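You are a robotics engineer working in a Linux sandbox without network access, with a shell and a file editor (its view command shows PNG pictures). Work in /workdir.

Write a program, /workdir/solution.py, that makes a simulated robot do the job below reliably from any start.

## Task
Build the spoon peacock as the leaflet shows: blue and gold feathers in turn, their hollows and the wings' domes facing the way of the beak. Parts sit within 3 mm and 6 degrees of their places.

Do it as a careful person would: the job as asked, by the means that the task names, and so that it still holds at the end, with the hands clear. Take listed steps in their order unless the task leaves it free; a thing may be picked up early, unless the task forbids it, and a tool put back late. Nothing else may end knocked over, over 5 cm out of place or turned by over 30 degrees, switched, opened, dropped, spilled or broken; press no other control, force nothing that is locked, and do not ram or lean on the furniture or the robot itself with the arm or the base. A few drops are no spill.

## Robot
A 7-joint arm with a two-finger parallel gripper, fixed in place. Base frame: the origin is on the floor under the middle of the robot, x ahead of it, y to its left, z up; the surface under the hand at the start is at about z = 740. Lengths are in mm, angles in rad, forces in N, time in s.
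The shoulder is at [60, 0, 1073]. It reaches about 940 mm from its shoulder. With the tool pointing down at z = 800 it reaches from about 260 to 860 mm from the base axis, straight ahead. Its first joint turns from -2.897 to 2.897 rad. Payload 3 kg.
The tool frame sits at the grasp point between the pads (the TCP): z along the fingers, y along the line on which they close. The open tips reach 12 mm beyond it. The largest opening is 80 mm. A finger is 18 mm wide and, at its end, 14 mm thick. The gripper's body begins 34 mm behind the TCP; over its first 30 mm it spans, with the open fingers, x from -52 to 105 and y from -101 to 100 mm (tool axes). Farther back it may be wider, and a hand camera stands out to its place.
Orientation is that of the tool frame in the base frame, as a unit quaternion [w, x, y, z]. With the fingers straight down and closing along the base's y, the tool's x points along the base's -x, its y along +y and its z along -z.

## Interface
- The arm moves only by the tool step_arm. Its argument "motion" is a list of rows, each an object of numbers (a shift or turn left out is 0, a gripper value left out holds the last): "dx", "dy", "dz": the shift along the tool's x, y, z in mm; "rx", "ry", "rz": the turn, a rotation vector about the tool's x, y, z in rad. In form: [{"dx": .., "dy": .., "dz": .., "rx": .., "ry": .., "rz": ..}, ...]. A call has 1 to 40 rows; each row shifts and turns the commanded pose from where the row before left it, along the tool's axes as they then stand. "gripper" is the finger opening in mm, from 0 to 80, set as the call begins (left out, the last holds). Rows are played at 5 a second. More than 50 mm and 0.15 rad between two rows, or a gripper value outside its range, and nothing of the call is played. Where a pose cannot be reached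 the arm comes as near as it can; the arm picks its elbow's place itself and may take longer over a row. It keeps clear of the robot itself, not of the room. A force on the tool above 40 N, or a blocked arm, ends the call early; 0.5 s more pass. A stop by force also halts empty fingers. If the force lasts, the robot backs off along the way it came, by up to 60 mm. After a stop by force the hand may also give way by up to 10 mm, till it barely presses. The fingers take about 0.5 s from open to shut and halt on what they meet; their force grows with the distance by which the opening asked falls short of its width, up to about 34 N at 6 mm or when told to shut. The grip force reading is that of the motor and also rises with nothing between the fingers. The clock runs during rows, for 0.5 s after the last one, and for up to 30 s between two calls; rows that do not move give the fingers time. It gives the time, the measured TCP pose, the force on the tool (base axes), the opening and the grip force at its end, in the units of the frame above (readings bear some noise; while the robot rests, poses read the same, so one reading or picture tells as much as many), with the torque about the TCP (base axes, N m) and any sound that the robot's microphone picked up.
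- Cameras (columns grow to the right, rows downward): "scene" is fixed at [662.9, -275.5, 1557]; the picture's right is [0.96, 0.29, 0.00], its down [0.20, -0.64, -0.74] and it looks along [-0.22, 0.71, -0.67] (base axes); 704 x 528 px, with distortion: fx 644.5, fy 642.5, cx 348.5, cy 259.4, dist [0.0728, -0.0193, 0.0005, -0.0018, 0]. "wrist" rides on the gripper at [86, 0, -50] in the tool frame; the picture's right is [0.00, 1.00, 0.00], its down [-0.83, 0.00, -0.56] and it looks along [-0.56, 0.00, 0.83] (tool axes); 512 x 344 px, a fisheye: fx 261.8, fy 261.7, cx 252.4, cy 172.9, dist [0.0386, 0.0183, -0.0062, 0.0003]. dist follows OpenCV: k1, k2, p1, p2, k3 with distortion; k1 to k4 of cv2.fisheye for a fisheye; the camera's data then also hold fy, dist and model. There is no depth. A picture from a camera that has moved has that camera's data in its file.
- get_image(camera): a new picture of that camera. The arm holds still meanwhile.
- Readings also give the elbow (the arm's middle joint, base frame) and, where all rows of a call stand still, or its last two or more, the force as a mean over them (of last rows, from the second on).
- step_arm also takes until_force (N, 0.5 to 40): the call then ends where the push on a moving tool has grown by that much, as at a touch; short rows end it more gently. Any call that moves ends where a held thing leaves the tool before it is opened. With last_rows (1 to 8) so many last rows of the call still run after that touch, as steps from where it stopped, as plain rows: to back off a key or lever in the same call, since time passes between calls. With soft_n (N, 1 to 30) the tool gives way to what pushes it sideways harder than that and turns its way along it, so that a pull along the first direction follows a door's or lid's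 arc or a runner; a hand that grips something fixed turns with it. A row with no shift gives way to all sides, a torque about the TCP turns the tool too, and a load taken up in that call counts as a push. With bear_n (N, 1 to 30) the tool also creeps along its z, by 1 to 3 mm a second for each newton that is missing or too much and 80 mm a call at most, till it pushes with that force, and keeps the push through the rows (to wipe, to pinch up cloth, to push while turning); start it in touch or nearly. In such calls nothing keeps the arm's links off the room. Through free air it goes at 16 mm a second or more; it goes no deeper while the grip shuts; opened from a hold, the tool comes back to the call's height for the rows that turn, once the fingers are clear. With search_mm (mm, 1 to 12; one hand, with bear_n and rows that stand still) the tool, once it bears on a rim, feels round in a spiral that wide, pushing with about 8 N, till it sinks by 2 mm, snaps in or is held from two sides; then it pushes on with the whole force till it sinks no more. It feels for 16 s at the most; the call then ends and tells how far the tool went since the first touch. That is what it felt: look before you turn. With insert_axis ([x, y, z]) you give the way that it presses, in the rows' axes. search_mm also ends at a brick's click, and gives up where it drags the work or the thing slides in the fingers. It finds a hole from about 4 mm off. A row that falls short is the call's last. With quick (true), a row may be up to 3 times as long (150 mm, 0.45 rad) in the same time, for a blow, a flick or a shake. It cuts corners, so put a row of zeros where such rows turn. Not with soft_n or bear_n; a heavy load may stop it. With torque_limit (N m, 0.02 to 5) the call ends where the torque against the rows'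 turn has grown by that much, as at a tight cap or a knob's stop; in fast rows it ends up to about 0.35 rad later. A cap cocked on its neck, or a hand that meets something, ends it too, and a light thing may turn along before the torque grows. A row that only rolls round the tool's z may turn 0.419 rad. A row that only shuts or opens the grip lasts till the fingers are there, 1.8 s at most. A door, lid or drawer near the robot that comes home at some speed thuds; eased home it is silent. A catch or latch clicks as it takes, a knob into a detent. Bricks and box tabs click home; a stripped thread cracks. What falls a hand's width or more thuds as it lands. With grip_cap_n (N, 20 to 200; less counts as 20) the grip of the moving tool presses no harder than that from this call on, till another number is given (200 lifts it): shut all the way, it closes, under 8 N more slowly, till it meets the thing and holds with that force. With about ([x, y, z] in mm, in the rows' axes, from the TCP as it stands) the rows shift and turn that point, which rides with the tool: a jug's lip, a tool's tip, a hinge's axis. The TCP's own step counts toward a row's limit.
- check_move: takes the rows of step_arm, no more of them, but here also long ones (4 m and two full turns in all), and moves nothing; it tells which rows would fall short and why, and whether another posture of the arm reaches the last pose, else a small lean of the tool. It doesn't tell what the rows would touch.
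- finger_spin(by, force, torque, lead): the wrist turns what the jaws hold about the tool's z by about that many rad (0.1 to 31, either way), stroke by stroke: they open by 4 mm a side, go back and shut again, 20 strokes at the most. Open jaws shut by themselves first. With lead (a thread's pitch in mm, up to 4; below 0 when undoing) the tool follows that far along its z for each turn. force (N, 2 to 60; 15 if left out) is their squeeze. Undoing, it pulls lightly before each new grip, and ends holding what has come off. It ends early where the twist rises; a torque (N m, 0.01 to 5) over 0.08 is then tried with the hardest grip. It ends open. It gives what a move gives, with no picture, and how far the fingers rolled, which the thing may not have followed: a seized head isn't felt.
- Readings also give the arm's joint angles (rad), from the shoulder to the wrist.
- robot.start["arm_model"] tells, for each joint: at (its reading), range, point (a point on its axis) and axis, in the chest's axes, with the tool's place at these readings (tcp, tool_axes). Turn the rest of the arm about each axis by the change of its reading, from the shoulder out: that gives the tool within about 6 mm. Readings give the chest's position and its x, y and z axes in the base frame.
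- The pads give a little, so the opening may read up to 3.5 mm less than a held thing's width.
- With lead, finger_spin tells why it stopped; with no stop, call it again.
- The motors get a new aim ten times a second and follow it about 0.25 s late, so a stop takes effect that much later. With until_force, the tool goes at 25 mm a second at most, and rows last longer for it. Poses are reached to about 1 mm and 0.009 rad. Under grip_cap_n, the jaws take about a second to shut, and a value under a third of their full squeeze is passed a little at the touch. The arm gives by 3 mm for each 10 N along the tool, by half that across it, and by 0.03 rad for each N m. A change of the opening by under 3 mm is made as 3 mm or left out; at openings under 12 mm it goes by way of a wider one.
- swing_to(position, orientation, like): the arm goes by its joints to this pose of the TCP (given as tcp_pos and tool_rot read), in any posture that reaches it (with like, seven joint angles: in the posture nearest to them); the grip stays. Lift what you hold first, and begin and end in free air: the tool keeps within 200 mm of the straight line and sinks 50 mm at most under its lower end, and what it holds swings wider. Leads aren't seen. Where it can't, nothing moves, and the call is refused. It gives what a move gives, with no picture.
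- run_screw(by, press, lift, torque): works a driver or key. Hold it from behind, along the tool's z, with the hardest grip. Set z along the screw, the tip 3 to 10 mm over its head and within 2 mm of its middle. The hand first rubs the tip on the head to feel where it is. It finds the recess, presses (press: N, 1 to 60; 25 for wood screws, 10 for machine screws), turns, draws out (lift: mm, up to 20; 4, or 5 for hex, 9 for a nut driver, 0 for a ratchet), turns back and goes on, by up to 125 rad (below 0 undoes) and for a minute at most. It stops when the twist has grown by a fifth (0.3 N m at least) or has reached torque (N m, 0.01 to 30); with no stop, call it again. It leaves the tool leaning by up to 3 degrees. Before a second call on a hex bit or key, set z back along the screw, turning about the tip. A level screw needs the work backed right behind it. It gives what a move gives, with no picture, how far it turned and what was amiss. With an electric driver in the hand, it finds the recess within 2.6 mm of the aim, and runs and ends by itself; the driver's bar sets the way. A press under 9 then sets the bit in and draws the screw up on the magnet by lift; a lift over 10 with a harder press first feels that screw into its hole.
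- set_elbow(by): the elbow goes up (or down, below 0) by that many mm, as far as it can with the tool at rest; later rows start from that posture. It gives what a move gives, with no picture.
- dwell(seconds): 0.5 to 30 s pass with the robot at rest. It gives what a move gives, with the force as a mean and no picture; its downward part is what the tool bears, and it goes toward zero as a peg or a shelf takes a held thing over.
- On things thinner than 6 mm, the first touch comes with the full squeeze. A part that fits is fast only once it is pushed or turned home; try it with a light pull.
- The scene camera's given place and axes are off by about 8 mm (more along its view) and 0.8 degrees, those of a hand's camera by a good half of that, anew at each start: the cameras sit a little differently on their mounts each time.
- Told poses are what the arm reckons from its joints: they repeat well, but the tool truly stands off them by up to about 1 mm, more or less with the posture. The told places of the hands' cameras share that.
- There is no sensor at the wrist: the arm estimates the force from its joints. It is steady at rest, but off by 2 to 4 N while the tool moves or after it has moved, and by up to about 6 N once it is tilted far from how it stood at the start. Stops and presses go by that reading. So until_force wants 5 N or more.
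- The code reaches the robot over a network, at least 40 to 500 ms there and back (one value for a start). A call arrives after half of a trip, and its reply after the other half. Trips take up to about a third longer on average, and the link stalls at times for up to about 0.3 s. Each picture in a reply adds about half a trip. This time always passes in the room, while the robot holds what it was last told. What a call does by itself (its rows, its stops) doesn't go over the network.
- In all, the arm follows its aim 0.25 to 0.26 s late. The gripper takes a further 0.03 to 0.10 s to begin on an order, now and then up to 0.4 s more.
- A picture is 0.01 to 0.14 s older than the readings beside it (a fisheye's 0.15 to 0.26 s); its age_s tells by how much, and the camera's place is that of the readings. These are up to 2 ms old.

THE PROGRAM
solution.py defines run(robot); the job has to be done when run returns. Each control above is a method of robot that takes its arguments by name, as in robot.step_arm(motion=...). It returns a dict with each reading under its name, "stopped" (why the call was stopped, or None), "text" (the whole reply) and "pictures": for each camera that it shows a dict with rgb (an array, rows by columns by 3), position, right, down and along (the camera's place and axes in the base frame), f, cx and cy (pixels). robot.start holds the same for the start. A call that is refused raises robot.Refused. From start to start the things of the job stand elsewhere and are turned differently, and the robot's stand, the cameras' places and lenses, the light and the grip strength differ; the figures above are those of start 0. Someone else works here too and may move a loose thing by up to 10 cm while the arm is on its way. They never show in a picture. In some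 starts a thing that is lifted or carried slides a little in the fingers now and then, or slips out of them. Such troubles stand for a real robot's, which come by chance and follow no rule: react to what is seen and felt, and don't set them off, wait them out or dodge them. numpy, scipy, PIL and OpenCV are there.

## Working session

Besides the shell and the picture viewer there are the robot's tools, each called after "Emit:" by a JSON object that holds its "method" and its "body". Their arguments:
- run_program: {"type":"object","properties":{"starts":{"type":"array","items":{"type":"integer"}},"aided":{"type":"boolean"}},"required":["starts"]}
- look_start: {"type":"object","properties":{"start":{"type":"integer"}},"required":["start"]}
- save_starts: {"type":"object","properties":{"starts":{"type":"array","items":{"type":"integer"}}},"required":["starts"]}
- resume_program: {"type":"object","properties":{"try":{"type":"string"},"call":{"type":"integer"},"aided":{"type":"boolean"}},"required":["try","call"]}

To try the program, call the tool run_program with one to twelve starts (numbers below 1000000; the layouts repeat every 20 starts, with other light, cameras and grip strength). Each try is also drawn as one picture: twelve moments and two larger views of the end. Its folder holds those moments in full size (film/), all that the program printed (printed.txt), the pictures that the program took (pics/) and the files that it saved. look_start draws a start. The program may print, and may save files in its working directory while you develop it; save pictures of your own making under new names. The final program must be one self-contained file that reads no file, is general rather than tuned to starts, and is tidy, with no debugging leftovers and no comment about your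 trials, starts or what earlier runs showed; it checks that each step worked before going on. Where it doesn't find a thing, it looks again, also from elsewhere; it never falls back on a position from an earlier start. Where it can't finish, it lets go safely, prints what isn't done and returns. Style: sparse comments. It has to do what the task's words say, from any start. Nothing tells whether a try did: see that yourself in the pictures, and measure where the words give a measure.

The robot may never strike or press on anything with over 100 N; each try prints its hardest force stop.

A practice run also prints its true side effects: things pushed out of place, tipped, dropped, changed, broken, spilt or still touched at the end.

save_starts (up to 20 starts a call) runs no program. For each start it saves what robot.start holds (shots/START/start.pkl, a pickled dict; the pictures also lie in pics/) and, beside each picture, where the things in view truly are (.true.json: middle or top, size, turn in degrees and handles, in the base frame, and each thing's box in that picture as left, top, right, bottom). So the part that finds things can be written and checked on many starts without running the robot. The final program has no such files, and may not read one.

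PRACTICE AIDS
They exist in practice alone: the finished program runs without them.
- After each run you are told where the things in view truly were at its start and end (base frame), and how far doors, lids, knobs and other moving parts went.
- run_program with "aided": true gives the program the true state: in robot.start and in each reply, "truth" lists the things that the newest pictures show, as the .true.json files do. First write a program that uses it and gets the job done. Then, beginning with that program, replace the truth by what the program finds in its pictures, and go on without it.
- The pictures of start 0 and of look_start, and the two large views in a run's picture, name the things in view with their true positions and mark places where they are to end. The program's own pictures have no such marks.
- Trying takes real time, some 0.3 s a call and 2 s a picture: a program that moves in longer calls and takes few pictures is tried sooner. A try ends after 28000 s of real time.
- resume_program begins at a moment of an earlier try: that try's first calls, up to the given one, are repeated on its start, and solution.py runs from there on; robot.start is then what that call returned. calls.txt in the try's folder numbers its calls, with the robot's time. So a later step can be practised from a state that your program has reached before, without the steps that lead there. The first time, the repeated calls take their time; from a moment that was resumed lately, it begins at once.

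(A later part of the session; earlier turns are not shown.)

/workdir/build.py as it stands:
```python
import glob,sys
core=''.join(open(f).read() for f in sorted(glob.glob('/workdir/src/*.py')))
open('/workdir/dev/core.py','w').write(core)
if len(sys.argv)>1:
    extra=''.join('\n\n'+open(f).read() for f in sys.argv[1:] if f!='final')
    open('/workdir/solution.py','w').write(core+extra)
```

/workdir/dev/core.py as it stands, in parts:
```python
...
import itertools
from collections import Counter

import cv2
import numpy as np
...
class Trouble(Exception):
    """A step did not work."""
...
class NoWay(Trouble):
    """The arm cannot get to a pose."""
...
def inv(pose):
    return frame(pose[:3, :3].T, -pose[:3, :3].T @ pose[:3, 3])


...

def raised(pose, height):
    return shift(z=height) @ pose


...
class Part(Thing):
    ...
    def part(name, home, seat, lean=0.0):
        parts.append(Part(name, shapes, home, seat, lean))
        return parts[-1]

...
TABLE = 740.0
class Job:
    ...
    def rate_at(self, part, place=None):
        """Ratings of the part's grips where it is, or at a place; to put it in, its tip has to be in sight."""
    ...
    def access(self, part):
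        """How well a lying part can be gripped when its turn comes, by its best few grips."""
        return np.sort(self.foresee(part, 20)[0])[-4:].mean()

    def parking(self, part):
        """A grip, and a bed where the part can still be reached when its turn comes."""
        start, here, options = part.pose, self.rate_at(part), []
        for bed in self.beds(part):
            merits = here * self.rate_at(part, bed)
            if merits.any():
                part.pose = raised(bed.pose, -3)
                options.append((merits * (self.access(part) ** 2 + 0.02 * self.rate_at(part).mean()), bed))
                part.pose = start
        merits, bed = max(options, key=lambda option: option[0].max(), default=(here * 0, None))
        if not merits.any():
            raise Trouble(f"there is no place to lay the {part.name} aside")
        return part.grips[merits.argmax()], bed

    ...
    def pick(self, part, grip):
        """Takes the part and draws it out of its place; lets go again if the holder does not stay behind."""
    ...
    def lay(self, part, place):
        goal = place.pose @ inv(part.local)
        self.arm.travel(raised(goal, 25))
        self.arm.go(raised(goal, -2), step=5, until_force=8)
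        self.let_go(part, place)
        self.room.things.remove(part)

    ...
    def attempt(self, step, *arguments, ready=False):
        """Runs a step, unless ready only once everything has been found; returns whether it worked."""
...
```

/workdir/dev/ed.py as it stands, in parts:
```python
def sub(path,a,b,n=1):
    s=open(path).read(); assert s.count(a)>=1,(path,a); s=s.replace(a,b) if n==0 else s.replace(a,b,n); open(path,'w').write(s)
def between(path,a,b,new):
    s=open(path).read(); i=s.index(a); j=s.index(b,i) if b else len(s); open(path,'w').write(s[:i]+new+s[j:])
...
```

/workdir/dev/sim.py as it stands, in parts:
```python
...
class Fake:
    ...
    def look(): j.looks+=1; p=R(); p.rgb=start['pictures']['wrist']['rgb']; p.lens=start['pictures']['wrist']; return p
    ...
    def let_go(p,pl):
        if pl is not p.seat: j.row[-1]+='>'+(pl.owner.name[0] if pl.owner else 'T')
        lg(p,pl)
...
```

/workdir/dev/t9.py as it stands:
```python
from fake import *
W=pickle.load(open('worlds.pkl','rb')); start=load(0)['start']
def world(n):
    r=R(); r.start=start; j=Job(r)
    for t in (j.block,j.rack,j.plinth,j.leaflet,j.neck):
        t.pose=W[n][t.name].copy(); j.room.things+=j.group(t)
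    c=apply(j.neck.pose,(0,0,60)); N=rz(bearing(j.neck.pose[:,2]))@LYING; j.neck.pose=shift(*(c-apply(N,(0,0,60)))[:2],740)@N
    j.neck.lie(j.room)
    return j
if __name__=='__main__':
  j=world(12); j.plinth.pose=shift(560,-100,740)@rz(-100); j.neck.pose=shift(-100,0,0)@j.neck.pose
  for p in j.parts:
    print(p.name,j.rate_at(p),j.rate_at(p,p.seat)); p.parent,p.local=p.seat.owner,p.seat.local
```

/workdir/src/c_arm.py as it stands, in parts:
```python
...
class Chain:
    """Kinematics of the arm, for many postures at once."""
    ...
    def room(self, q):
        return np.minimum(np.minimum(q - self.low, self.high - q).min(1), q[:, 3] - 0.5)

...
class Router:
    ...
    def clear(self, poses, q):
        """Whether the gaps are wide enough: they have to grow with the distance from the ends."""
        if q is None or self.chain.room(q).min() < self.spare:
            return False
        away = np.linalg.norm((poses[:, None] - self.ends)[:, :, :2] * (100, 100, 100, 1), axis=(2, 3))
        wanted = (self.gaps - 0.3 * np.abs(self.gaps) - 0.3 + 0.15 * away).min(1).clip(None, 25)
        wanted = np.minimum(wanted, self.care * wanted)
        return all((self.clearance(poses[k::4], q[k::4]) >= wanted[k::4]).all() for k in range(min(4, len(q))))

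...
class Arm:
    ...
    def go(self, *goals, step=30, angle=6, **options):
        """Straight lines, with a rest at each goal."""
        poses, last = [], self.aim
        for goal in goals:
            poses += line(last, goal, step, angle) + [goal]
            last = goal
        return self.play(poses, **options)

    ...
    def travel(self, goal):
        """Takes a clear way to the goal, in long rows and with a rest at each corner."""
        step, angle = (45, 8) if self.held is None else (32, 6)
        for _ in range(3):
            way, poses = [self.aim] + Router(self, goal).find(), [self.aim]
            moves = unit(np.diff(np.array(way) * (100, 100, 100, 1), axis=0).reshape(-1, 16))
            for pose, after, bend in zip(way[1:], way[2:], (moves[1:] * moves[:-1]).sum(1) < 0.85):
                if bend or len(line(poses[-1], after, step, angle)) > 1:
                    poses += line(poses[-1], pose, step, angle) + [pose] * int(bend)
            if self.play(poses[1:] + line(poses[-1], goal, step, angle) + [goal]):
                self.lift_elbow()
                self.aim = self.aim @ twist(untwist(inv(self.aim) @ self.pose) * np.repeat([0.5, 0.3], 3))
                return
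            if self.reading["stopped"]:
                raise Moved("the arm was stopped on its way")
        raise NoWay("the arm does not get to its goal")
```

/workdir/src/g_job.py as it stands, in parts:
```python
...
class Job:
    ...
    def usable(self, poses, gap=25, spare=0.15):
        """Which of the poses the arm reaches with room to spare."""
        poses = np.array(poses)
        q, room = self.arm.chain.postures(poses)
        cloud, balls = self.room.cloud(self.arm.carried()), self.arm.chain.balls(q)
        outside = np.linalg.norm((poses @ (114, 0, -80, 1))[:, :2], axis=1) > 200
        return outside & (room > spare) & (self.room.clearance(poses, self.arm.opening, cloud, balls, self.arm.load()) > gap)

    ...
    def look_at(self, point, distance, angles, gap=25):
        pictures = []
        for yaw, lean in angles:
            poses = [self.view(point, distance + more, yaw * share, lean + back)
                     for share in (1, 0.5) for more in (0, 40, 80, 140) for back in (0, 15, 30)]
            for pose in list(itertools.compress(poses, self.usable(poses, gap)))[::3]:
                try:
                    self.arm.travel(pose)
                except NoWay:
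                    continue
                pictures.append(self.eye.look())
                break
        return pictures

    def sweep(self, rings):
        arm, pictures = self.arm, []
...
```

```bash
cd /workdir; cat src/i_handle.py; cat dev/dbg.py dev/run1.py
```

```text
    # ------------------------------------------------------------ handling

    def righted(self, thing, grip):
        """The pose that the jaws give a part with play: it keeps only its turn about their line."""
        if not isinstance(thing, Part) or not thing.place:
            return thing.pose
        offset, closing = thing.offset(thing.place), grip.pose[:3, 1]
        offset[3:] = closing * (closing @ offset[3:])
        return thing.place.pose @ thing.pivot @ twist(offset) @ inv(thing.pivot)

    def take(self, thing, grip):
        """Looks from above, looks again from close, and closes the fingers on the thing."""
        arm = self.arm

        def before(distance):
            return self.righted(thing, grip) @ grip.pose @ shift(z=-distance)

        top = max(apply(t.pose, t.shape.corners)[:, 2].max() for t in self.group(thing.stack()[0]))
        if abs(arm.opening - grip.opening) > 2.5:
            arm.grip(grip.opening)
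        above = [raised(before(30), max(15, top + 35 - before(30)[2, 3])), raised(before(30), 15), before(45)]
        arm.travel(next(itertools.compress(above, self.usable(above, 8, 0.05)), above[-1]))
        pictures = [self.eye.look()]
        self.refit(pictures, thing)
        if arm.go(before(30), step=15, until_force=10):
            pictures.append(self.eye.look())
            self.refit(pictures, thing)
            if arm.creep([before(distance) for distance in (10, 0)], tolerance=0.7):
                if grip.thin:
                    arm.go(raised(arm.aim, -2.2))
                thing.pose = self.righted(thing, grip)
                if arm.seize(thing, grip.width):
                    thing.local = twist(untwist(thing.local @ grip.pose) * (1, 0, 1, 0, 1, 0)) @ inv(grip.pose)
                    return
                arm.grip(grip.opening)
        arm.go(arm.aim @ shift(z=-40), step=15)
        if isinstance(thing, Part):
            self.room.things.remove(thing)
        raise Moved(f"the fingers did not get hold of the {thing.name}")

    def pick(self, part, grip):
        """Takes the part and draws it out of its place; lets go again if the holder does not stay behind."""
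        arm, place = self.arm, part.place
        self.take(part, grip)
        start, part.place, part.unsure, part.trust = arm.aim, None, place is None, 0.05
        part.grips.append(Grip(inv(part.local), grip.width, grip.opening))
        part.down = -arm.pose[2, :3]
        way = place.pose[:3, 2] if place else EYE[2, :3]
        lift = place.depth if place else 0
        arm.play([shift(*way * height) @ start for height in [*np.arange(4, lift + 8, 4), lift + 15] + [lift + 26] * 2])
        try:
            if place:
                self.refit([self.eye.look()], place.owner)
        except Moved:
            arm.go(start, step=4, until_force=10)
            self.let_go(part, place)
            raise

    def let_go(self, part, place):
        self.arm.go(self.arm.pose)
        self.arm.release(part.grips[-1].opening, place.owner)
        if place.depth:
            part.stand(place)
        else:
            part.pose = self.room.settled(part.shape, part.pose, 10)
            part.lie(self.room)
        self.arm.go(self.arm.aim @ shift(z=-45), step=15)

    def lay(self, part, place):
        goal = place.pose @ inv(part.local)
        self.arm.travel(raised(goal, 25))
        self.arm.go(raised(goal, -2), step=5, until_force=8)
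        self.let_go(part, place)
        self.room.things.remove(part)

    def rake(self, part):
        arm = self.arm
        pose, move = self.raking(part)
        arm.grip(0)
        arm.travel(pose @ shift(z=-30))
        arm.go(raised(pose, 7), step=10, until_force=10)
        arm.go(raised(pose, -7), step=1.5, until_force=8)
        arm.go(raised(arm.pose, -2.5))
        start = arm.aim
        arm.go(shift(*move) @ start, step=5, until_force=14)
        part.pose = shift(*(arm.pose - start)[:2, 3]) @ part.pose
        self.room.things.remove(part)
        arm.go(raised(arm.pose, 6), raised(arm.pose, 6) @ shift(z=-30), step=10)

    def fit_held(self, picture, part, swing):
        """Fits the part in the fingers, also as if it had slid downward. Returns how far its tip is from where it was."""
        start, results = part.local, []
        down = unit((part.down - self.arm.pose[2, :3]) * (1, 0, 1))
        for slide in (0, 2, 6, 10, 14, 18):
            part.local = shift(*down * slide) @ start
            spread = (0.7, 0.9, 2.5, 2, 1.5 * swing, 0.9) if slide else (0.4, 0.5, 0.4, 1.2, swing, 0.7)
            pivot = inv(part.local) @ ry(np.degrees(np.arctan2(down[0], down[2])))
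            score = self.eye.fit([picture], {part: (spread, pivot)})[0]
            results.append((score - part.trust * np.sign(slide), part.local))
        part.local = max(results, key=lambda result: result[0])[1]
        return np.linalg.norm(apply(part.local, part.tip) - apply(start, part.tip))

    def inspect(self, part):
        """Measures how the part sits in the fingers, with the white leaflet behind it where that is in reach."""
        arm, sheet = self.arm, self.leaflet.pose
        tip = apply(part.local, part.tip)
        options = []
        for x, height, lean, distance in itertools.product((-130, -60, 0, 60, 130), (70, 130), range(0, 61, 15), (60, 110, 170)):
            tool = sheet @ hand((0, 0, 0), -90, lean)
            sight = tool[:3, :3] @ unit(tip - self.eye.mount[:3, 3])
            spot = apply(sheet, (x, height / np.tan(np.radians(60)), height))
            tool = shift(*(spot - distance * sight - apply(tool, tip))) @ tool
            if sight[2] < -0.15:
                hang = 250 * (1 - (tool @ part.local)[2, 2])
                options.append((distance + hang + abs(x) / 3 + np.linalg.norm((tool - arm.pose)[:3, 3]) / 4, tool))
        poses = [tool for _, tool in sorted(options, key=lambda option: option[0])]
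        steps = [shift(*sheet[:3, :3] @ step) for step in ((0, 0, 0), (13, 0, 17), (-13, 0, 32))]
        poses = itertools.compress(poses, self.usable(poses, 26))
        pose = next((pose for pose in poses if self.usable(steps @ pose, 15).all()), None)
        if pose is not None:
            arm.travel(pose)
        pictures = [self.eye.look()]
        for step in steps[1:] * (pose is not None):
            arm.go(step @ pose)
            pictures.append(self.eye.look())
        # The print moves from picture to picture and the part does not, so the brightest of them wipes the print out.
        blank = Picture({**pictures[0].lens, "rgb": np.max([p.rgb for p in pictures], axis=0)}, arm.pose, arm.opening)
        if self.fit_held(blank, part, 1.3) > 3:
            self.eye.fit([blank], {part: self.slack(part)})
        if part.tang:
            shape, part.shape = part.shape, part.tang
            self.eye.fit([blank], {part: ((0, 0, 0, 0.3, 1.5, 0), inv(part.local))})
            part.shape = shape
        part.grips[-1].pose, arm.width, part.unsure = inv(part.local), arm.opening, False

    def insert(self, part, place, failures):
        """Brings the part over its place by eye and pushes it in.

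        The camera is poor at telling how far off the tip is. The height at which a miss is stopped tells that.
        """
        arm, measured = self.arm, part.local
        sight = unit(apply(measured, part.tip) - self.eye.mount[:3, 3])
        steepness = -sight @ measured[:3, 2]

        def over(height):
            return place.pose @ shift(z=height) @ inv(part.local)

        arm.travel(over(place.depth + 28))
        pictures = [self.eye.look()]
        self.refit(pictures, place.owner)
        slid = abs(arm.opening - arm.width) > 0.35 or not failures and self.fit_held(pictures[0], part, 0.6) > 4
        part.local, part.unsure = measured, True
        if slid:
            part.trust = 0
            raise Trouble(f"the {part.name} seems to have slid in the fingers")
        if arm.go(over(place.depth + 11), step=5 if part.trust else 2, until_force=10):
            self.refit(pictures + [self.eye.look()], place.owner)
            part.local = shift(*measured[:3, :2] @ ASIDE[part.misses[place.key] % len(ASIDE)]) @ measured
            if arm.creep([over(place.depth + gap) for gap in (5.5, 1.5)], apply(part.local, part.tip)):
                self.push(part, place)
        error = part.offset(place)[2] - place.depth
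        if error < max(place.drop + 2.5 - place.depth, -5.5):
            return self.let_go(part, place)
        if part.tang and place is part.seat:
            error = max(error, 0)
        part.local = shift(*error * (sight / steepness if steepness > 0.5 else -measured[:3, 2])) @ measured
        part.trust = 0.12
        part.misses[place.key] += 1
        self.withdraw(part, place)
        raise Trouble(f"the {part.name} did not go in")

    def push(self, part, place):
        """Pushes the held part in by stages, and watches whether the place gives way."""
        arm, height = self.arm, part.offset(place)[2]
        for stage in range(3):
            entering = height > place.depth - 2.5
            goal = place.depth - 5.5 - place.push / 2 if entering else place.drop - place.push
            arm.go(shift(*place.pose[:3, 2] * (goal - height)) @ arm.aim, step=1.2 if entering else 3,
                   until_force=8 + 2 * place.push)
            try:
                self.refit([self.eye.look()], place.owner, 1.5)
            except Moved:
                self.withdraw(part, place)
                raise
            height = part.offset(place)[2]
            if not place.drop + 1.5 < height < place.depth - 2.5:
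                break

    def withdraw(self, part, place):
        rise = max(10, place.depth + 26 - part.offset(place)[2])
        self.arm.go(shift(*place.pose[:3, 2] * rise) @ self.arm.aim, step=6)

    def press(self, part):
        """Takes a part that stands too high in its seat and pushes it home."""
        grip = part.grips[(self.rate_at(part) * self.rate_at(part, part.seat)).argmax()]
        self.take(part, grip)
        part.grips.append(grip)
        self.push(part, Place(part.seat.owner, part.seat.local, part.seat.depth + 20, part.seat.push + 1))
        self.let_go(part, part.seat)

    def set_plinth(self):
        arm, plinth = self.arm, self.plinth
        for _ in range(3):
            plan = self.plinth_plan()
            if plan is None:
                return self.study(plinth)
            grip, way = plan
            self.take(plinth, grip)
            poses = [raised(pose, 7) @ grip.pose for pose in way]
            arm.go(poses[0], step=3)
            there = arm.play(poses[::2] + poses[-1:] * 2)
            arm.go(raised(arm.aim, -7), step=2)
            arm.release(grip.opening, None)
            plinth.pose = shift(*plinth.pose[:2, 3], way[0][2, 3]) @ rz(bearing(plinth.pose[:, 0]))
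            arm.go(raised(arm.aim, 50))
            self.study(plinth)
            if there:
                return
        raise Trouble("the plinth could not be turned")

    # ------------------------------------------------------------ the steps

    def park(self, part):
        """Lays a loose part aside if the tail would grow over it."""
        if self.arm.held is None and self.access(part) < 0.3:
            grip, part.goal = self.parking(part)
            self.pick(part, grip)
        if self.arm.held is part:
            self.lay(part, part.goal)

    def seated(self, part):
        return part in self.room.things and part.place is part.seat and part.offset(part.seat)[2] < 2

    def advance(self, part, failures):
        """Takes the part one place further."""
        if part.place is part.seat:
            self.press(part)
        else:
            if self.arm.held is not part:
                plan = self.plan(part, failures)
                if not part.place and (plan is None or failures % 4 == 3):
                    return self.rake(part)
                if plan is None:
                    raise Trouble(f"no grip suits the {part.name}")
                part.goal, failures = plan[1], 0
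                self.pick(part, plan[0])
            unsure = part.unsure and part.goal.depth
            if unsure:
                self.inspect(part)
            if unsure or failures:
                part.goal = (self.plan(part, failures) or (None, part.goal))[1]
            if not part.goal.depth:
                return self.lay(part, part.goal)
            self.insert(part, part.goal, failures)
        if self.study(part) < 0.3:
            self.room.things.remove(part)
            raise Trouble(f"the {part.name} is not where it was put")

    def look_over(self):
        """Looks whether all that can come loose is still in its seat."""
        pictures = self.look_at(apply(self.plinth.pose, (0, 0, 130)), 260, ((-45, 15), (0, 30), (45, 15)))
        self.refit(pictures, self.plinth)
        for part in self.parts:
            if part.kind not in ("fan", "tube") and self.refit(pictures, part) < 0.3 and self.study(part) < 0.3:
                self.room.things.remove(part)
                raise Trouble(f"the {part.name} has left its seat")

    def unload(self):
        """Sets down what the hand holds."""
        arm, part = self.arm, self.arm.held
        beds = self.beds(part) if isinstance(part, Part) else []
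        merits = [self.rate_at(part, bed)[-1] for bed in beds]
        if any(merits):
            return self.lay(part, beds[np.argmax(merits)])
        arm.go(raised(arm.aim, TABLE - 3 - apply(part.pose, part.shape.corners)[:, 2].min()), step=5, until_force=8)
        arm.release(min(arm.opening + 14, 80), None)
        self.room.things.remove(part)
        arm.go(arm.aim @ shift(z=-45), step=15)

    def attempt(self, step, *arguments, ready=False):
        """Runs a step, unless ready only once everything has been found; returns whether it worked."""
        try:
            if not ready:
                self.take_stock()
            step(*arguments)
            return True
        except Trouble as trouble:
            print(trouble)
            self.stale |= isinstance(trouble, Moved)
            return False

    def build(self):
        if not any(self.attempt(self.set_plinth) for _ in range(6)):
            return
        for count in range(8):
            if count < 3 or self.arm.held:
                self.attempt(self.park, self.neck)
        tries, failures = Counter(), 0
        while max(tries.values(), default=0) < 30:
            part, held = next((p for p in self.parts if not self.seated(p)), None), self.arm.held
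            tries[part] += 1
            if held not in (None, part):
                self.attempt(self.unload, ready=True)
            elif part:
                worked = self.attempt(self.advance, part, failures)
                failures = 0 if worked else 1 if self.arm.held is not held else failures + 1
            elif self.attempt(self.look_over):
                return

    def finish(self):
        """Empties the hand, draws it back and tells what is not done."""
        for _ in range(3):
            if self.arm.held:
                self.attempt(self.unload, ready=True)
        self.attempt(self.arm.travel, rz(bearing(self.finder.centre)) @ hand((430, 0, TABLE + 380), 180), ready=True)
        missing = [part.name for part in self.parts if not self.seated(part)]
        print("Not in place: " + ", ".join(missing) if missing else "The peacock is built.")


def run(robot):
    job = Job(robot)
    try:
        job.build()
    except robot.Refused as refusal:
        print("a call was refused:", refusal)
    finally:
        job.finish()
import pickle, time, traceback, zlib
np.set_printoptions(precision=1,suppress=True,linewidth=220)
def rig(robot):
    j=Job(robot); a=j.arm; log=open('log.txt','w'); out=open('shots.pkl','wb'); st=dict(n=0,calls=0,truth=[],t0=time.time())
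    pickle.dump(robot.start,out)
    def say(*x): print(f"{a.reading['time']:6.1f} c{st['calls']}",*x,file=log,flush=True)
    j.say=say; j.st=st
    for name in ('step_arm','get_image','set_elbow','dwell','swing_to'):
        def mk(f,name):
            def g(**k):
                r=f(**k); st['calls']+=1
                if r.get('truth'): st['truth']=r['truth']
                if name=='step_arm':
                    odd=[l for l in r['text'].split('\n') if 'sound' in l or 'heard' in l or 'out of reach' in l]
                    if r['stopped'] or odd: say('   !',r['stopped'],str(odd)[:200],'F',r['force'],'open',r['opening'])
                return r
            return g
        setattr(robot,name,mk(getattr(robot,name),name))
    look=j.eye.look
    def look2():
        p=look(); p.n=st['n']; st['n']+=1
        pickle.dump(dict(data=p.lens,tool=p.tool,opening=p.opening,truth=st['truth'],mount=j.eye.mount,read={k:v for k,v in a.reading.items() if k!='pictures'},calls=st['calls'],
            things=[(t.name,t.pose,t.rides(a)) for t in j.room.things]),out); out.flush(); return p
    j.eye.look=look2
    fit=j.eye.fit
    def fit2(pictures,slacks,*x,**k):
        b={t:t.local for t in slacks}; r=fit(pictures,slacks,*x,**k)
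        if len(pictures)<5 and not st.get('mute'): say('   fit',[getattr(p,'n','c') for p in pictures],*[f'{t.name} {s:.2f} {untwist(inv(b[t])@t.local)}' for t,s in zip(slacks,r)])
        return r
    j.eye.fit=fit2
    push=j.push
    def push2(part,place):
        refit=j.refit
        def refit2(*x,**k):
            r=refit(*x,**k); say('     at',part.offset(place),'F',place.pose[:3,:3].T@a.force); return r
        j.refit=refit2
        try: return push(part,place)
        finally: del j.refit
    j.push=push2
    def truth(t):
        c=apply(t.pose,(t.shape.corners.min(0)+t.shape.corners.max(0))/2); T=[x for x in st['truth'] if t.name in x['name']]
        if not T: return ''
        x=min(T,key=lambda x:np.linalg.norm(c-x['centre'])); return f"truth {apply(inv(j.plinth.pose),x['centre'])} off {t.pose[:3,:3].T@(x['centre']-c)} tilt {x['tilt']} vs {np.degrees(np.arccos(t.pose[2,2].clip(-1,1))):.1f}"
    j.truth=truth
    def wrap(o,name,after=None):
        f=getattr(o,name)
        def g(*x,**k):
            say(name,*[getattr(v,'name','') for v in x]); r=f(*x,**k)
            if after: after(r,*x)
            return r
        setattr(o,name,g)
    def state(p): return dict(parts=[(q.name,getattr(q.parent,'name',None),q.local) for q in j.parts])
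    wrap(j,'survey'); wrap(j,'calibrate'); wrap(j,'find',lambda r,t,*x:say('  ',untwist(t.pose),truth(t)))
    wrap(j,'lay'); wrap(j,'press'); wrap(j,'withdraw'); wrap(j,'rake',lambda r,t:say('   raked to',t.pose[:3,3])); wrap(j,'unload'); wrap(j,'look_over')
    seize=a.seize
    def seize2(t,w):
        r=seize(t,w)
        if not r: say('   open',a.opening,'not',w)
        return r
    a.seize=seize2
    wrap(j,'set_plinth',lambda r:say('  ',untwist(j.plinth.pose)))
    wrap(j,'plan',lambda r,p,*x:say('   grip',p.grips.index(r[0]),'to',getattr(r[1].owner,'name',None),untwist(r[1].local)) if r else say('   grip none'))
    wrap(j,'take',lambda r,t,g:say('   open',a.opening,'err',untwist(t.local@g.pose),'q',np.array(a.reading['joint angles']),'F',a.force))
    wrap(j,'inspect',lambda r,p:say('  ',truth(p),'open',a.opening,'vs grip',untwist(p.local@st['grip'].pose)))
    creep=a.creep
    def creep2(goals,point=(0,0,0),**k):
        go=a.go; tr=[]
        def go2(g,**kk):
            r=go(g,**kk); G=goals[min(len(tr),len(goals)-1)]; tr.append(G[:3,:3].T@(apply(G,point)-apply(a.pose,point))); return r
        a.go=go2
        try: r=creep(goals,point,**k)
        finally: del a.go
        say('   creep',*tr); return r
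    a.creep=creep2
    def muted(name):
        f=getattr(j,name)
        def g(*x):
            st['mute']=1
            try: r=f(*x)
            finally: st['mute']=0
            say('   ',name,np.round(r,2)); return r
        setattr(j,name,g)
    muted('study'); muted('fit_held')
    fl=j.find_lying
    def fl2(p,spot):
        st['mute']=1; n=st['n']
        try: r=fl(p,spot)
        finally: st['mute']=0
        keep=p.pose; p.pose=r[1]; say('   lying',n,spot,round(r[0],2),r[1][2,:3],truth(p)); p.pose=keep; return r
    j.find_lying=fl2
    travel=a.travel
    def travel2(goal):
        try: travel(goal)
        except Trouble as e:
            pickle.dump(dict(goal=goal,aim=a.aim,read={k:v for k,v in a.reading.items() if k!='pictures'},mount=j.eye.mount,things=[(t.name,t.pose,t.rides(a)) for t in j.room.things]),open(f"route{st['calls']}.pkl",'wb')); raise
        e=untwist(inv(a.aim)@a.pose)
        if np.linalg.norm(e[:3])>1.2: say('   drift',e)
    a.travel=travel2
    attempt=j.attempt
    def attempt2(step,*x,**k):
        def step2(*x):
            try: step(*x)
            except Trouble as e: say('TROUBLE',type(e).__name__,e,[f.name for f in traceback.extract_tb(e.__traceback__) if f.name not in('g','step2')],a.pose[:3,3]); raise
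        return attempt(step2,*x,**k)
    j.attempt=attempt2
    take=j.take
    def take2(t,g): st['grip']=g; return take(t,g)
    j.take=take2
    wrap(j,'insert',lambda r,p,pl,m:say('  ',untwist(inv(pl.pose)@p.pose),'q',np.array(a.reading['joint angles']),'F',a.force))
    wrap(j,'study',lambda r,t:say('  ',t.offset(t.place) if getattr(t,'place',None) else '',truth(t)))
    import builtins
    seen=Counter()
    def quiet(*x):
        t=' '.join(map(str,x)); seen[t]+=1
        if seen[t]==1 and len(seen)<7 or t.startswith(('Not in','The pea','seated','Trace')): builtins.print(t[-330:])
    globals()['print']=quiet
    return j
def guarded(j,f):
    try: f()
    except Exception as e:
        j.say(traceback.format_exc()); print('Trace',traceback.format_exc()[-300:])
    print('seated',sum(j.seated(p) for p in j.parts),'real',round(time.time()-j.st['t0']),'pictures',j.st['n'])
def run(robot):
    j=rig(robot)
    guarded(j,lambda:(j.build(),j.finish()))
```

```bash
cd /workdir; cat dev/ed.py; PYTHONPATH=dev python - <<'E'
from ed import *
sub(C,'''        raise NoWay("the arm does not get to its goal")
''','''        raise NoWay("the arm does not get to its goal")

    def reach(self, goals):
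        """Travels to the first of the goals to which there is a way. Returns which that is."""
        for index, goal in enumerate(goals):
            with suppress(NoWay):
                self.travel(goal)
                return index
        raise NoWay("no clear way was found")
''')
sub(A,"from collections import Counter\n","from collections import Counter\nfrom contextlib import suppress\n")
between(G,"            for pose in list(itertools.compress(poses, self.usable(poses, gap)))[::3]:","        return pictures\n\n    def sweep",
'''            with suppress(NoWay):
                self.arm.reach(list(itertools.compress(poses, self.usable(poses, gap)))[::3])
                pictures.append(self.eye.look())
''')
E
grep -n "def look_at" -A12 src/g_job.py; cat dev/sim.py | head -150
```

```text
def sub(path,a,b,n=1):
    s=open(path).read(); assert s.count(a)>=1,(path,a); s=s.replace(a,b) if n==0 else s.replace(a,b,n); open(path,'w').write(s)
def between(path,a,b,new):
    s=open(path).read(); i=s.index(a); j=s.index(b,i) if b else len(s); open(path,'w').write(s[:i]+new+s[j:])
A,B,C,D,E,F,G,H,I=['/workdir/src/'+n+'.py' for n in 'a_geometry b_shapes c_arm d_eye e_survey f_parts g_job h_plan i_handle'.split()]
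57:    def look_at(self, point, distance, angles, gap=25):
58-        pictures = []
59-        for yaw, lean in angles:
60-            poses = [self.view(point, distance + more, yaw * share, lean + back)
61-                     for share in (1, 0.5) for more in (0, 40, 80, 140) for back in (0, 15, 30)]
62-            with suppress(NoWay):
63-                self.arm.reach(list(itertools.compress(poses, self.usable(poses, gap)))[::3])
64-                pictures.append(self.eye.look())
65-        return pictures
66-
67-    def sweep(self, rings):
68-        arm, pictures = self.arm, []
69-        arm.go(raised(arm.aim, max(0, TABLE + 400 - arm.aim[2, 3])))
"""Offline kinematic stand-in: perfect eye, min-norm arm."""
from t9 import *
import traceback, collections
class Fake:
    def __init__(s):
        s.start=start; s.chain=Chain(start); s.q=np.array(start['joint angles']); s.open=80.; s.t=0.; s.width=0; s.calls=0
        s.cmd=s.chain.forward(s.q[None])[0][0]; s.short=0; s.gap=(99,''); s.job=None
    def read(s,text=''):
        P=s.cmd; x,y,z,w=Rotation.from_matrix(P[:3,:3]).as_quat()
        return {'time':s.t,'tcp_pos':P[:3,3].tolist(),'tool_rot':[w,x,y,z],'force':[0,0,0],'opening':s.open,'joint angles':s.q.tolist(),'stopped':None,'text':text}
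    def step_arm(s,motion,gripper=None,until_force=None):
        s.calls+=1; s.t+=0.8+0.2*len(motion); assert 1<=len(motion)<=40
        if gripper is not None: assert 0<=gripper<=80; s.open=max(gripper,s.width if gripper==0 else 0)
        a=s.job.arm; cloud=s.job.room.cloud(a.carried()); load=a.load()
        for r in motion:
            d=np.array([r[k] for k in ('dx','dy','dz')]); w=np.array([r[k] for k in ('rx','ry','rz')])
            assert np.linalg.norm(d)<=50 and np.linalg.norm(w)<=0.15,(d,w)
            goal=s.cmd@shift(*d)@turn(w); L=line(s.cmd,goal,10,3); q=s.chain.follow(s.q,np.array(L+[goal]*4))
            if q is None or np.linalg.norm((s.chain.forward(q[-1:])[0][0]-goal)[:3,3])>3:
                s.short+=1; s.log('SHORT',s.q); return s.read('out of reach')
            s.q,s.cmd=q[-1],goal
            if s.watch:
                g=s.job.room.clearance([goal],s.open,cloud,s.chain.balls(q[-1:]),load)[0]
                if g<s.gap[0]: s.gap=(g,s.doing)
        return s.read()
    def set_elbow(s,by):
        s.calls+=1; s.t+=1; s.q=s.chain.solve(s.cmd[None],s.q)[0][0]; return s.read()
def make(n,verbose=False):
    w=world(n); rb=Fake(); rb.start=dict(start,**{k:v for k,v in rb.read().items()}); j=Job(rb); rb.job=j; rb.watch=False; rb.doing=''; j.rb=rb
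    j.row=[]; rb.log=lambda *x:(j.row.append(x[0]),verbose and print(*x))
    j.true={}; j.looks=0
    def look(): j.looks+=1; p=R(); p.rgb=start['pictures']['wrist']['rgb']; p.lens=start['pictures']['wrist']; return p
    j.eye.look=look; j.eye.score=lambda *x:0.9; j.eye.fit=lambda P,sl,*a,**k:[0.9]*len(sl)
    def survey():
        j.surveys+=1; j.sweep(((520,-24,(-45,-15,15,45)),(700,-10,(-32,0,32))))
        if j.plinth not in j.room.things:
            for t,u in zip((j.block,j.rack,j.plinth,j.leaflet),(w.block,w.rack,w.plinth,w.leaflet)): t.pose=u.pose; j.room.things+=j.group(t)
            j.neck.pose=w.neck.pose
        return []
    j.survey=survey
    def find(part,pictures):
        part.pose=j.true.pop(part,part.pose); j.look_at(apply(part.pose,part.shape.middle),200,((0,-30),(50,-10),(-50,-10))); part.lie(j.room); j.room.things.append(part)
    j.find=find
    take=j.take
    def take2(t,g):
        rb.width=g.width-.5; rb.doing=t.name; j.row.append(t.name.split()[-1][:2]+(str(t.grips.index(g)) if hasattr(t,'grips') else '')); take(t,g)
    j.take=take2
    travel=j.arm.travel
    def travel2(g):
        rb.watch=True
        try: travel(g)
        finally: rb.watch=False
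    j.arm.travel=travel2
    rake=j.rake
    def rake2(p): j.row.append('RAKE'); rb.width=0; rake(p); p.pose=j.room.settled(p.shape,p.pose,20)
    j.rake=rake2
    lg=j.let_go
    def let_go(p,pl):
        if pl is not p.seat: j.row[-1]+='>'+(pl.owner.name[0] if pl.owner else 'T')
        lg(p,pl)
    j.let_go=let_go
    attempt=j.attempt
    def attempt2(step,*x,**k):
        def step2(*x):
            try: step(*x)
            except Trouble as e:
                j.row.append('!'+str(e)[:22]+'@'+[f.name for f in traceback.extract_tb(e.__traceback__) if f.name not in('g','step2','travel','travel2','find','__init__')][-1]+'!'); raise
        return attempt(step2,*x,**k)
    j.attempt=attempt2
    return j
if __name__=='__main__':
    import io,contextlib
    for n in map(int,sys.argv[1:]):
        j=make(n); t0=time.time()
        with contextlib.redirect_stdout(io.StringIO()): j.build(); j.finish()
        P=j.plinth.pose
        print(n,'seated',sum(j.seated(p) for p in j.parts),f'r{np.hypot(*P[:2,3]):.0f} mv{np.linalg.norm((P-W[n]["plinth"])[:2,3]):.0f} t{j.rb.t:.0f} c{j.rb.calls} p{j.looks} cpu{time.time()-t0:.0f} gap {j.rb.gap[0]:.1f} {j.rb.gap[1]} |',*j.row,flush=True)
```

```bash
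cd /workdir; PYTHONPATH=dev python - <<'E'
from ed import *
between(I,"    def lay(self, part, place):","        self.let_go(part, place)\n        self.room.things.remove(part)",
'''    def lay(self, part, beds):
        goals = [bed.pose @ inv(part.local) for bed in beds]
        index = self.arm.reach([raised(goal, 25) for goal in goals])
        self.arm.go(raised(goals[index], -2), step=5, until_force=8)
''')
sub(I,"        self.let_go(part, place)\n        self.room.things.remove(part)\n\n    def rake","        self.let_go(part, beds[index])\n        self.room.things.remove(part)\n\n    def rake")
between(I,"        if self.arm.held is None and self.access(part) < 0.3:","    def seated",
'''        if self.access(part) < 0.3:
            grip, beds = self.parking(part)
            self.pick(part, grip)
            self.lay(part, beds)

''')
sub(I,"return self.lay(part, part.goal)","return self.lay(part, [part.goal])")
between(I,"        merits = [self.rate_at(part, bed)[-1] for bed in beds]","        arm.go(raised(arm.aim, TABLE - 3",
'''        with suppress(NoWay):
            return self.lay(part, ranked(beds, [self.rate_at(part, bed)[-1] for bed in beds]))
''')
between(I,"        for count in range(8):","        tries, failures",
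'''        for _ in range(3):
            self.attempt(self.park, self.neck)
            if self.arm.held:
                self.attempt(self.unload, ready=True)
''')
between(H,'''        """A grip, and a bed where the part''',None,
'''        """A grip, and beds where the part can still be reached when its turn comes."""
        start, here, beds = part.pose, self.rate_at(part), self.beds(part)
        merits = np.array([here * self.rate_at(part, bed) for bed in beds])
        if not merits.any():
            raise Trouble(f"there is no place to lay the {part.name} aside")
        for row, bed in zip(merits, beds):
            if row.any():
                part.pose = raised(bed.pose, -3)
                row *= self.access(part) ** 2 + 0.02 * self.rate_at(part).mean()
                part.pose = start
        best = merits.max(0).argmax()
        return part.grips[best], ranked(beds, merits[:, best])
''')
sub(A,'''def raised(pose, height):''','''def ranked(items, merits):
    """The few best items that have any merit."""
    return [items[k] for k in np.argsort(merits)[:-7:-1] if merits[k] > 0]


def raised(pose, height):''')
E
python build.py; cd dev; timeout 500 python sim.py 15 17 19
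```

```text
15 seated 13 r583 mv28 t651 c271 p142 cpu349 gap 7.1 wing | pl ne7 !no clear way was found@take! ne7 !no clear way was found@take! ne7 !no clear way was found@take! fa1 fe0 fe0 fe0 fe0 fe0 fe0 fe0 tu0 tu1 bo0 wi0 wi0 RAKE RAKE !the neck lies out of t@raking! RAKE !the neck lies out of t@raking! RAKE !the neck lies out of t@raking! RAKE !the neck lies out of t@raking! RAKE !the neck lies out of t@raking! RAKE !the neck lies out of t@raking! RAKE !the neck lies out of t@raking! RAKE !the neck lies out of t@raking! RAKE !the neck lies out of t@raking! RAKE !the neck lies out of t@raking! RAKE !the neck lies out of t@raking! RAKE !the neck lies out of t@raking! RAKE !the neck lies out of t@raking! RAKE !the neck lies out of t@raking! RAKE !the neck lies out of t@raking! RAKE !the neck lies out of t@raking! RAKE !the neck lies out of t@raking! RAKE !the neck lies out of t@raking! RAKE !the neck lies out of t@raking! RAKE !the neck lies out of t@raking! RAKE !the neck lies out of t@raking! RAKE !the neck lies out of t@raking! RAKE !the neck lies out of t@raking! RAKE !the neck lies out of t@raking! RAKE !the neck lies out of t@raking! RAKE !the neck lies out of t@raking! RAKE !the neck lies out of t@raking! RAKE !the neck lies out of t@raking! RAKE !the neck lies out of t@raking!
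17 seated 15 r692 mv0 t826 c340 p176 cpu31 gap 8.0 tube | pl ne10>T fa0 fe0 fe0 fe0 fe0 fe0 fe0 fe2 tu1 tu1 bo0 wi2 wi0 ne22>r ne1 cr0
19 seated 15 r646 mv28 t761 c320 p171 cpu21 gap 8.0 tube | pl fa0 fe0 fe0 fe0 fe0 fe0 fe0 fe0 tu1 tu3 bo2 wi0 wi2 ne6>r ne1 cr0
```

```bash
cd /workdir/dev; cat t46.py; python - <<'E'
from t9 import *
c=Chain(start); print(c.low,c.high)
E
```

```text
from sim import *
import core
j=make(15); j.attempt(j.set_plinth)
class Stop(Exception): pass
find=Router.find
def f(s):
    try: return find(s)
    except NoWay:
        print('gaps',s.gaps,'spare',s.spare); print(s.postures.round(2)); print([untwist(e).round() for e in s.ends])
        clear=s.clear; C=Counter()
        def c2(poses,q):
            r=clear(poses,q)
            if len(poses)>14: C['none' if q is None else 'room%d'%np.minimum(q-s.chain.low,s.chain.high-q).min(0).argmin() if s.chain.room(q).min()<s.spare else 'gap%d'%(10*s.clearance(poses,q).argmin()/len(q))]+=1
            return r
        s.clear=c2
        try: find(s)
        except NoWay: pass
        print(C); raise Stop
Router.find=f
t=time.time()
try: j.attempt(j.park,j.neck)
except Stop: pass
print(time.time()-t, untwist(j.plinth.pose))
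[-2.86 -1.73 -2.86  0.1  -2.86 -0.58 -3.65] [2.86 1.73 2.86 3.04 2.86 3.12 2.08]
```

```bash
cd /workdir; PYTHONPATH=dev python - <<'E'
from ed import *
sub(C,"self.chain.room(q).min() < self.spare:","self.chain.room(q).min() < min(self.spare, self.spare * self.care):")
sub(I,'''        arm.travel(next(itertools.compress(above, self.usable(above, 8, 0.05)), above[-1]))
''','''        grip.cost += 3  # Should this fail, another grip is preferred.
        arm.reach([*itertools.compress(above[:2], self.usable(above[:2], 8, 0.05)), above[2]])
''')
E
python build.py; cd dev; timeout 400 python sim.py 15; cd ..; python build.py dev/dbg.py dev/run1.py
```

```text
15 seated 15 r583 mv28 t812 c336 p175 cpu27 gap 6.7 neck | pl ne7>T fa1 fe0 fe0 fe0 fe0 fe0 fe0 fe0 tu1 tu1 bo0 wi0 wi0 ne6>r ne0 cr0
```

Emit:
{"method": "run_program", "body": {"starts": [40,41,42,43,44,45,46,47,48,49,50,52], "aided": true}}

```text
start 40: the program crashed; ended at 0 s after 0 calls; force stops 0; side effects: none; picture: runs/025_start40/film.png
truly, at the start (base frame, mm): peacock plinth middle [395.0, 388.0, 780.0], turned -53.0 degrees; tail fan middle [695.0, 269.0, 803.0], turned -45.0 degrees; blue feather middle [201.0, 720.0, 812.0], turned -41.0 degrees; gold feather middle [167.0, 643.0, 812.0], turned -41.0 degrees; blue feather middle [239.0, 687.0, 812.0], turned -41.0 degrees; gold feather middle [205.0, 610.0, 812.0], turned -41.0 degrees; blue feather middle [276.0, 654.0, 812.0], turned -41.0 degrees; gold feather middle [243.0, 577.0, 812.0], turned -41.0 degrees; blue feather middle [314.0, 621.0, 812.0], turned -41.0 degrees; leg tube middle [631.0, 242.0, 777.0], turned -45.0 degrees; leg tube middle [666.0, 206.0, 777.0], turned -45.0 degrees; peacock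 body middle [604.0, 334.0, 795.0], turned -45.0 degrees; wing middle [507.0, 253.0, 785.0], turned -45.0 degrees; wing middle [546.0, 214.0, 785.0], turned -45.0 degrees; peacock neck middle [812.0, 304.0, 747.0], turned 104.0 degrees; crest middle [584.0, 181.0, 769.0], turned -45.0 degrees
truly, at the end (base frame, mm): peacock plinth middle [395.0, 388.0, 780.0], turned -53.0 degrees; tail fan middle [695.0, 269.0, 803.0], turned -45.0 degrees; blue feather middle [201.0, 720.0, 812.0], turned -41.0 degrees; gold feather middle [167.0, 643.0, 812.0], turned -41.0 degrees; blue feather middle [239.0, 687.0, 812.0], turned -41.0 degrees; gold feather middle [205.0, 610.0, 812.0], turned -41.0 degrees; blue feather middle [276.0, 654.0, 812.0], turned -41.0 degrees; gold feather middle [243.0, 577.0, 812.0], turned -41.0 degrees; blue feather middle [314.0, 621.0, 812.0], turned -41.0 degrees; leg tube middle [631.0, 242.0, 777.0], turned -45.0 degrees; leg tube middle [666.0, 206.0, 777.0], turned -45.0 degrees; peacock body middle [604.0, 334.0, 795.0], turned -45.0 degrees; wing middle [507.0, 253.0, 785.0], turned -45.0 degrees; wing middle [546.0, 214.0, 785.0], turned -45.0 degrees; peacock neck middle [812.0, 304.0, 747.0], turned 104.0 degrees; crest middle [584.0, 181.0, 769.0], turned -45.0 degrees
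Traceback (most recent call last):
  File "solution.py", line 2002, in guarded
    try: f()
         ~^^
  File "solution.py", line 2010, in <lambda>
    guarded(j,lambda:(j.build(),j.finish()))
                      ~~~~~~~^^
  File "solution.py", line 1846, in build
    if not any(self.attempt(self.set_plinth) for _ in range(6)):
           ~~~^^^^^^^^^^^^^^^^^^^^^^^^^^^^^^^^^^^^^^^^^^^^^^^^^
  File "solution.py", line 1846, in <genexpr>
    if not any(self.attempt(self.set_plinth) for _ in range(6)):
               ~~~~~~~~~~~~^^^^^^^^^^^^^^^^^
  File "solution.py", line 1987, in attempt2
    return attempt(step2,*x,**k)
  File "solution.py", line 1837, in attempt
    self.take_stock()
    ~~~~~~~~~~~~~~~^^
  File "solution.py", line 1328, in take_stock
    pictures = self.survey()
  File "solution.py", line 1931, in g
    say(name,*[getattr(v,'name','') for v in x]); r=f(*x,**k)
    ~~~^^^^^^^^^^^^^^^^^^^^^^^^^^^^^^^^^^^^^^^^^
  File "solution.py", line 1889, in say
    def say(*x): print(f"{a.reading['time']:6.1f} c{st['calls']}",*x,file=log,flush=True)
                 ~~~~~^^^^^^^^^^^^^^^^^^^^^^^^^^^^^^^^^^^^^^^^^^^^^^^^^^^^^^^^^^^^^^^^^^^
TypeError: rig.<locals>.quiet() got an unexpected keyword argument 'file'

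During handling of the above exception, another exception occurred:

Traceback (most recent call last):
  File "solution.py", line 2010, in run
    guarded(j,lambda:(j.build(),j.finish()))
    ~~~~~~~^^^^^^^^^^^^^^^^^^^^^^^^^^^^^^^^^
  File "solution.py", line 2004, in guarded
    j.say(traceback.format_exc()); print('Trace',traceback.format_exc()[-300:])
    ~~~~~^^^^^^^^^^^^^^^^^^^^^^^^
  File "solution.py", line 1889, in say
    def say(*x): print(f"{a.reading['time']:6.1f} c{st['calls']}",*x,file=log,flush=True)
                 ~~~~~^^^^^^^^^^^^^^^^^^^^^^^^^^^^^^^^^^^^^^^^^^^^^^^^^^^^^^^^^^^^^^^^^^^
TypeError: rig.<locals>.quiet() got an unexpected keyword argument 'file'

start 41: the program crashed; ended at 0 s after 0 calls; force stops 0; side effects: none; picture: runs/025_start41/film.png
truly, at the start (base frame, mm): peacock plinth middle [571.0, -95.0, 780.0], turned 28.0 degrees; tail fan middle [598.0, -374.0, 803.0], turned -88.0 degrees; blue feather middle [498.0, 217.0, 812.0], turned -60.0 degrees; gold feather middle [441.0, 155.0, 812.0], turned -60.0 degrees; blue feather middle [523.0, 174.0, 812.0], turned -60.0 degrees; gold feather middle [466.0, 112.0, 812.0], turned -60.0 degrees; blue feather middle [548.0, 131.0, 812.0], turned -60.0 degrees; gold feather middle [492.0, 69.0, 812.0], turned -60.0 degrees; blue feather middle [573.0, 87.0, 812.0], turned -60.0 degrees; leg tube middle [533.0, -351.0, 777.0], turned -88.0 degrees; leg tube middle [534.0, -401.0, 777.0], turned -88.0 degrees; peacock body middle [575.0, -264.0, 795.0], turned -88.0 degrees; wing middle [449.0, -258.0, 785.0], turned -88.0 degrees; wing middle [451.0, -313.0, 785.0], turned -88.0 degrees; peacock neck middle [361.0, -124.0, 747.0], turned 123.0 degrees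; crest middle [457.0, -363.0, 769.0], turned -88.0 degrees
truly, at the end (base frame, mm): peacock plinth middle [571.0, -95.0, 780.0], turned 28.0 degrees; tail fan middle [598.0, -374.0, 803.0], turned -88.0 degrees; blue feather middle [498.0, 217.0, 812.0], turned -60.0 degrees; gold feather middle [441.0, 155.0, 812.0], turned -60.0 degrees; blue feather middle [523.0, 174.0, 812.0], turned -60.0 degrees; gold feather middle [466.0, 112.0, 812.0], turned -60.0 degrees; blue feather middle [548.0, 131.0, 812.0], turned -60.0 degrees; gold feather middle [492.0, 69.0, 812.0], turned -60.0 degrees; blue feather middle [573.0, 87.0, 812.0], turned -60.0 degrees; leg tube middle [533.0, -351.0, 777.0], turned -88.0 degrees; leg tube middle [534.0, -401.0, 777.0], turned -88.0 degrees; peacock body middle [575.0, -264.0, 795.0], turned -88.0 degrees; wing middle [449.0, -258.0, 785.0], turned -88.0 degrees; wing middle [451.0, -313.0, 785.0], turned -88.0 degrees; peacock neck middle [361.0, -124.0, 747.0], turned 123.0 degrees; crest middle [457.0, -363.0, 769.0], turned -88.0 degrees
Traceback (most recent call last):
  File "solution.py", line 2002, in guarded
    try: f()
         ~^^
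  File "solution.py", line 2010, in <lambda>
    guarded(j,lambda:(j.build(),j.finish()))
                      ~~~~~~~^^
  File "solution.py", line 1846, in build
    if not any(self.attempt(self.set_plinth) for _ in range(6)):
           ~~~^^^^^^^^^^^^^^^^^^^^^^^^^^^^^^^^^^^^^^^^^^^^^^^^^
  File "solution.py", line 1846, in <genexpr>
    if not any(self.attempt(self.set_plinth) for _ in range(6)):
               ~~~~~~~~~~~~^^^^^^^^^^^^^^^^^
  File "solution.py", line 1987, in attempt2
    return attempt(step2,*x,**k)
  File "solution.py", line 1837, in attempt
    self.take_stock()
    ~~~~~~~~~~~~~~~^^
  File "solution.py", line 1328, in take_stock
    pictures = self.survey()
  File "solution.py", line 1931, in g
    say(name,*[getattr(v,'name','') for v in x]); r=f(*x,**k)
    ~~~^^^^^^^^^^^^^^^^^^^^^^^^^^^^^^^^^^^^^^^^^
  File "solution.py", line 1889, in say
    def say(*x): print(f"{a.reading['time']:6.1f} c{st['calls']}",*x,file=log,flush=True)
                 ~~~~~^^^^^^^^^^^^^^^^^^^^^^^^^^^^^^^^^^^^^^^^^^^^^^^^^^^^^^^^^^^^^^^^^^^
TypeError: rig.<locals>.quiet() got an unexpected keyword argument 'file'

During handling of the above exception, another exception occurred:

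Traceback (most recent call last):
  File "solution.py", line 2010, in run
    guarded(j,lambda:(j.build(),j.finish()))
    ~~~~~~~^^^^^^^^^^^^^^^^^^^^^^^^^^^^^^^^^
  File "solution.py", line 2004, in guarded
    j.say(traceback.format_exc()); print('Trace',traceback.format_exc()[-300:])
    ~~~~~^^^^^^^^^^^^^^^^^^^^^^^^
  File "solution.py", line 1889, in say
    def say(*x): print(f"{a.reading['time']:6.1f} c{st['calls']}",*x,file=log,flush=True)
                 ~~~~~^^^^^^^^^^^^^^^^^^^^^^^^^^^^^^^^^^^^^^^^^^^^^^^^^^^^^^^^^^^^^^^^^^^
TypeError: rig.<locals>.quiet() got an unexpected keyword argument 'file'

start 42: the program crashed; ended at 0 s after 0 calls; force stops 0; side effects: none; picture: runs/025_start42/film.png
truly, at the start (base frame, mm): peacock plinth middle [586.0, 64.0, 780.0], turned -98.0 degrees; tail fan middle [568.0, -289.0, 803.0], turned -104.0 degrees; blue feather middle [661.0, 331.0, 812.0], turned -105.0 degrees; gold feather middle [577.0, 327.0, 812.0], turned -105.0 degrees; blue feather middle [648.0, 283.0, 812.0], turned -105.0 degrees; gold feather middle [564.0, 279.0, 812.0], turned -105.0 degrees; blue feather middle [636.0, 235.0, 812.0], turned -105.0 degrees; gold feather middle [552.0, 231.0, 812.0], turned -105.0 degrees; blue feather middle [623.0, 186.0, 812.0], turned -105.0 degrees; leg tube middle [511.0, -248.0, 777.0], turned -104.0 degrees; leg tube middle [499.0, -297.0, 777.0], turned -104.0 degrees; peacock body middle [576.0, -177.0, 795.0], turned -104.0 degrees; wing middle [457.0, -136.0, 785.0], turned -104.0 degrees; wing middle [443.0, -190.0, 785.0], turned -104.0 degrees; peacock neck middle [353.0, 14.0, 747.0], turned -83.0 degrees; crest middle [435.0, -239.0, 769.0], turned -104.0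 degrees
truly, at the end (base frame, mm): peacock plinth middle [586.0, 64.0, 780.0], turned -98.0 degrees; tail fan middle [568.0, -289.0, 803.0], turned -104.0 degrees; blue feather middle [661.0, 331.0, 812.0], turned -105.0 degrees; gold feather middle [577.0, 327.0, 812.0], turned -105.0 degrees; blue feather middle [648.0, 283.0, 812.0], turned -105.0 degrees; gold feather middle [564.0, 279.0, 812.0], turned -105.0 degrees; blue feather middle [636.0, 235.0, 812.0], turned -105.0 degrees; gold feather middle [552.0, 231.0, 812.0], turned -105.0 degrees; blue feather middle [623.0, 186.0, 812.0], turned -105.0 degrees; leg tube middle [511.0, -248.0, 777.0], turned -104.0 degrees; leg tube middle [499.0, -297.0, 777.0], turned -104.0 degrees; peacock body middle [576.0, -177.0, 795.0], turned -104.0 degrees; wing middle [457.0, -136.0, 785.0], turned -104.0 degrees; wing middle [443.0, -190.0, 785.0], turned -104.0 degrees; peacock neck middle [353.0, 14.0, 747.0], turned -83.0 degrees; crest middle [435.0, -239.0, 769.0], turned -104.0 degrees
Traceback (most recent call last):
  File "solution.py", line 2002, in guarded
    try: f()
         ~^^
  File "solution.py", line 2010, in <lambda>
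    guarded(j,lambda:(j.build(),j.finish()))
                      ~~~~~~~^^
  File "solution.py", line 1846, in build
    if not any(self.attempt(self.set_plinth) for _ in range(6)):
           ~~~^^^^^^^^^^^^^^^^^^^^^^^^^^^^^^^^^^^^^^^^^^^^^^^^^
  File "solution.py", line 1846, in <genexpr>
    if not any(self.attempt(self.set_plinth) for _ in range(6)):
               ~~~~~~~~~~~~^^^^^^^^^^^^^^^^^
  File "solution.py", line 1987, in attempt2
    return attempt(step2,*x,**k)
  File "solution.py", line 1837, in attempt
    self.take_stock()
    ~~~~~~~~~~~~~~~^^
  File "solution.py", line 1328, in take_stock
    pictures = self.survey()
  File "solution.py", line 1931, in g
    say(name,*[getattr(v,'name','') for v in x]); r=f(*x,**k)
    ~~~^^^^^^^^^^^^^^^^^^^^^^^^^^^^^^^^^^^^^^^^^
  File "solution.py", line 1889, in say
    def say(*x): print(f"{a.reading['time']:6.1f} c{st['calls']}",*x,file=log,flush=True)
                 ~~~~~^^^^^^^^^^^^^^^^^^^^^^^^^^^^^^^^^^^^^^^^^^^^^^^^^^^^^^^^^^^^^^^^^^^
TypeError: rig.<locals>.quiet() got an unexpected keyword argument 'file'

During handling of the above exception, another exception occurred:

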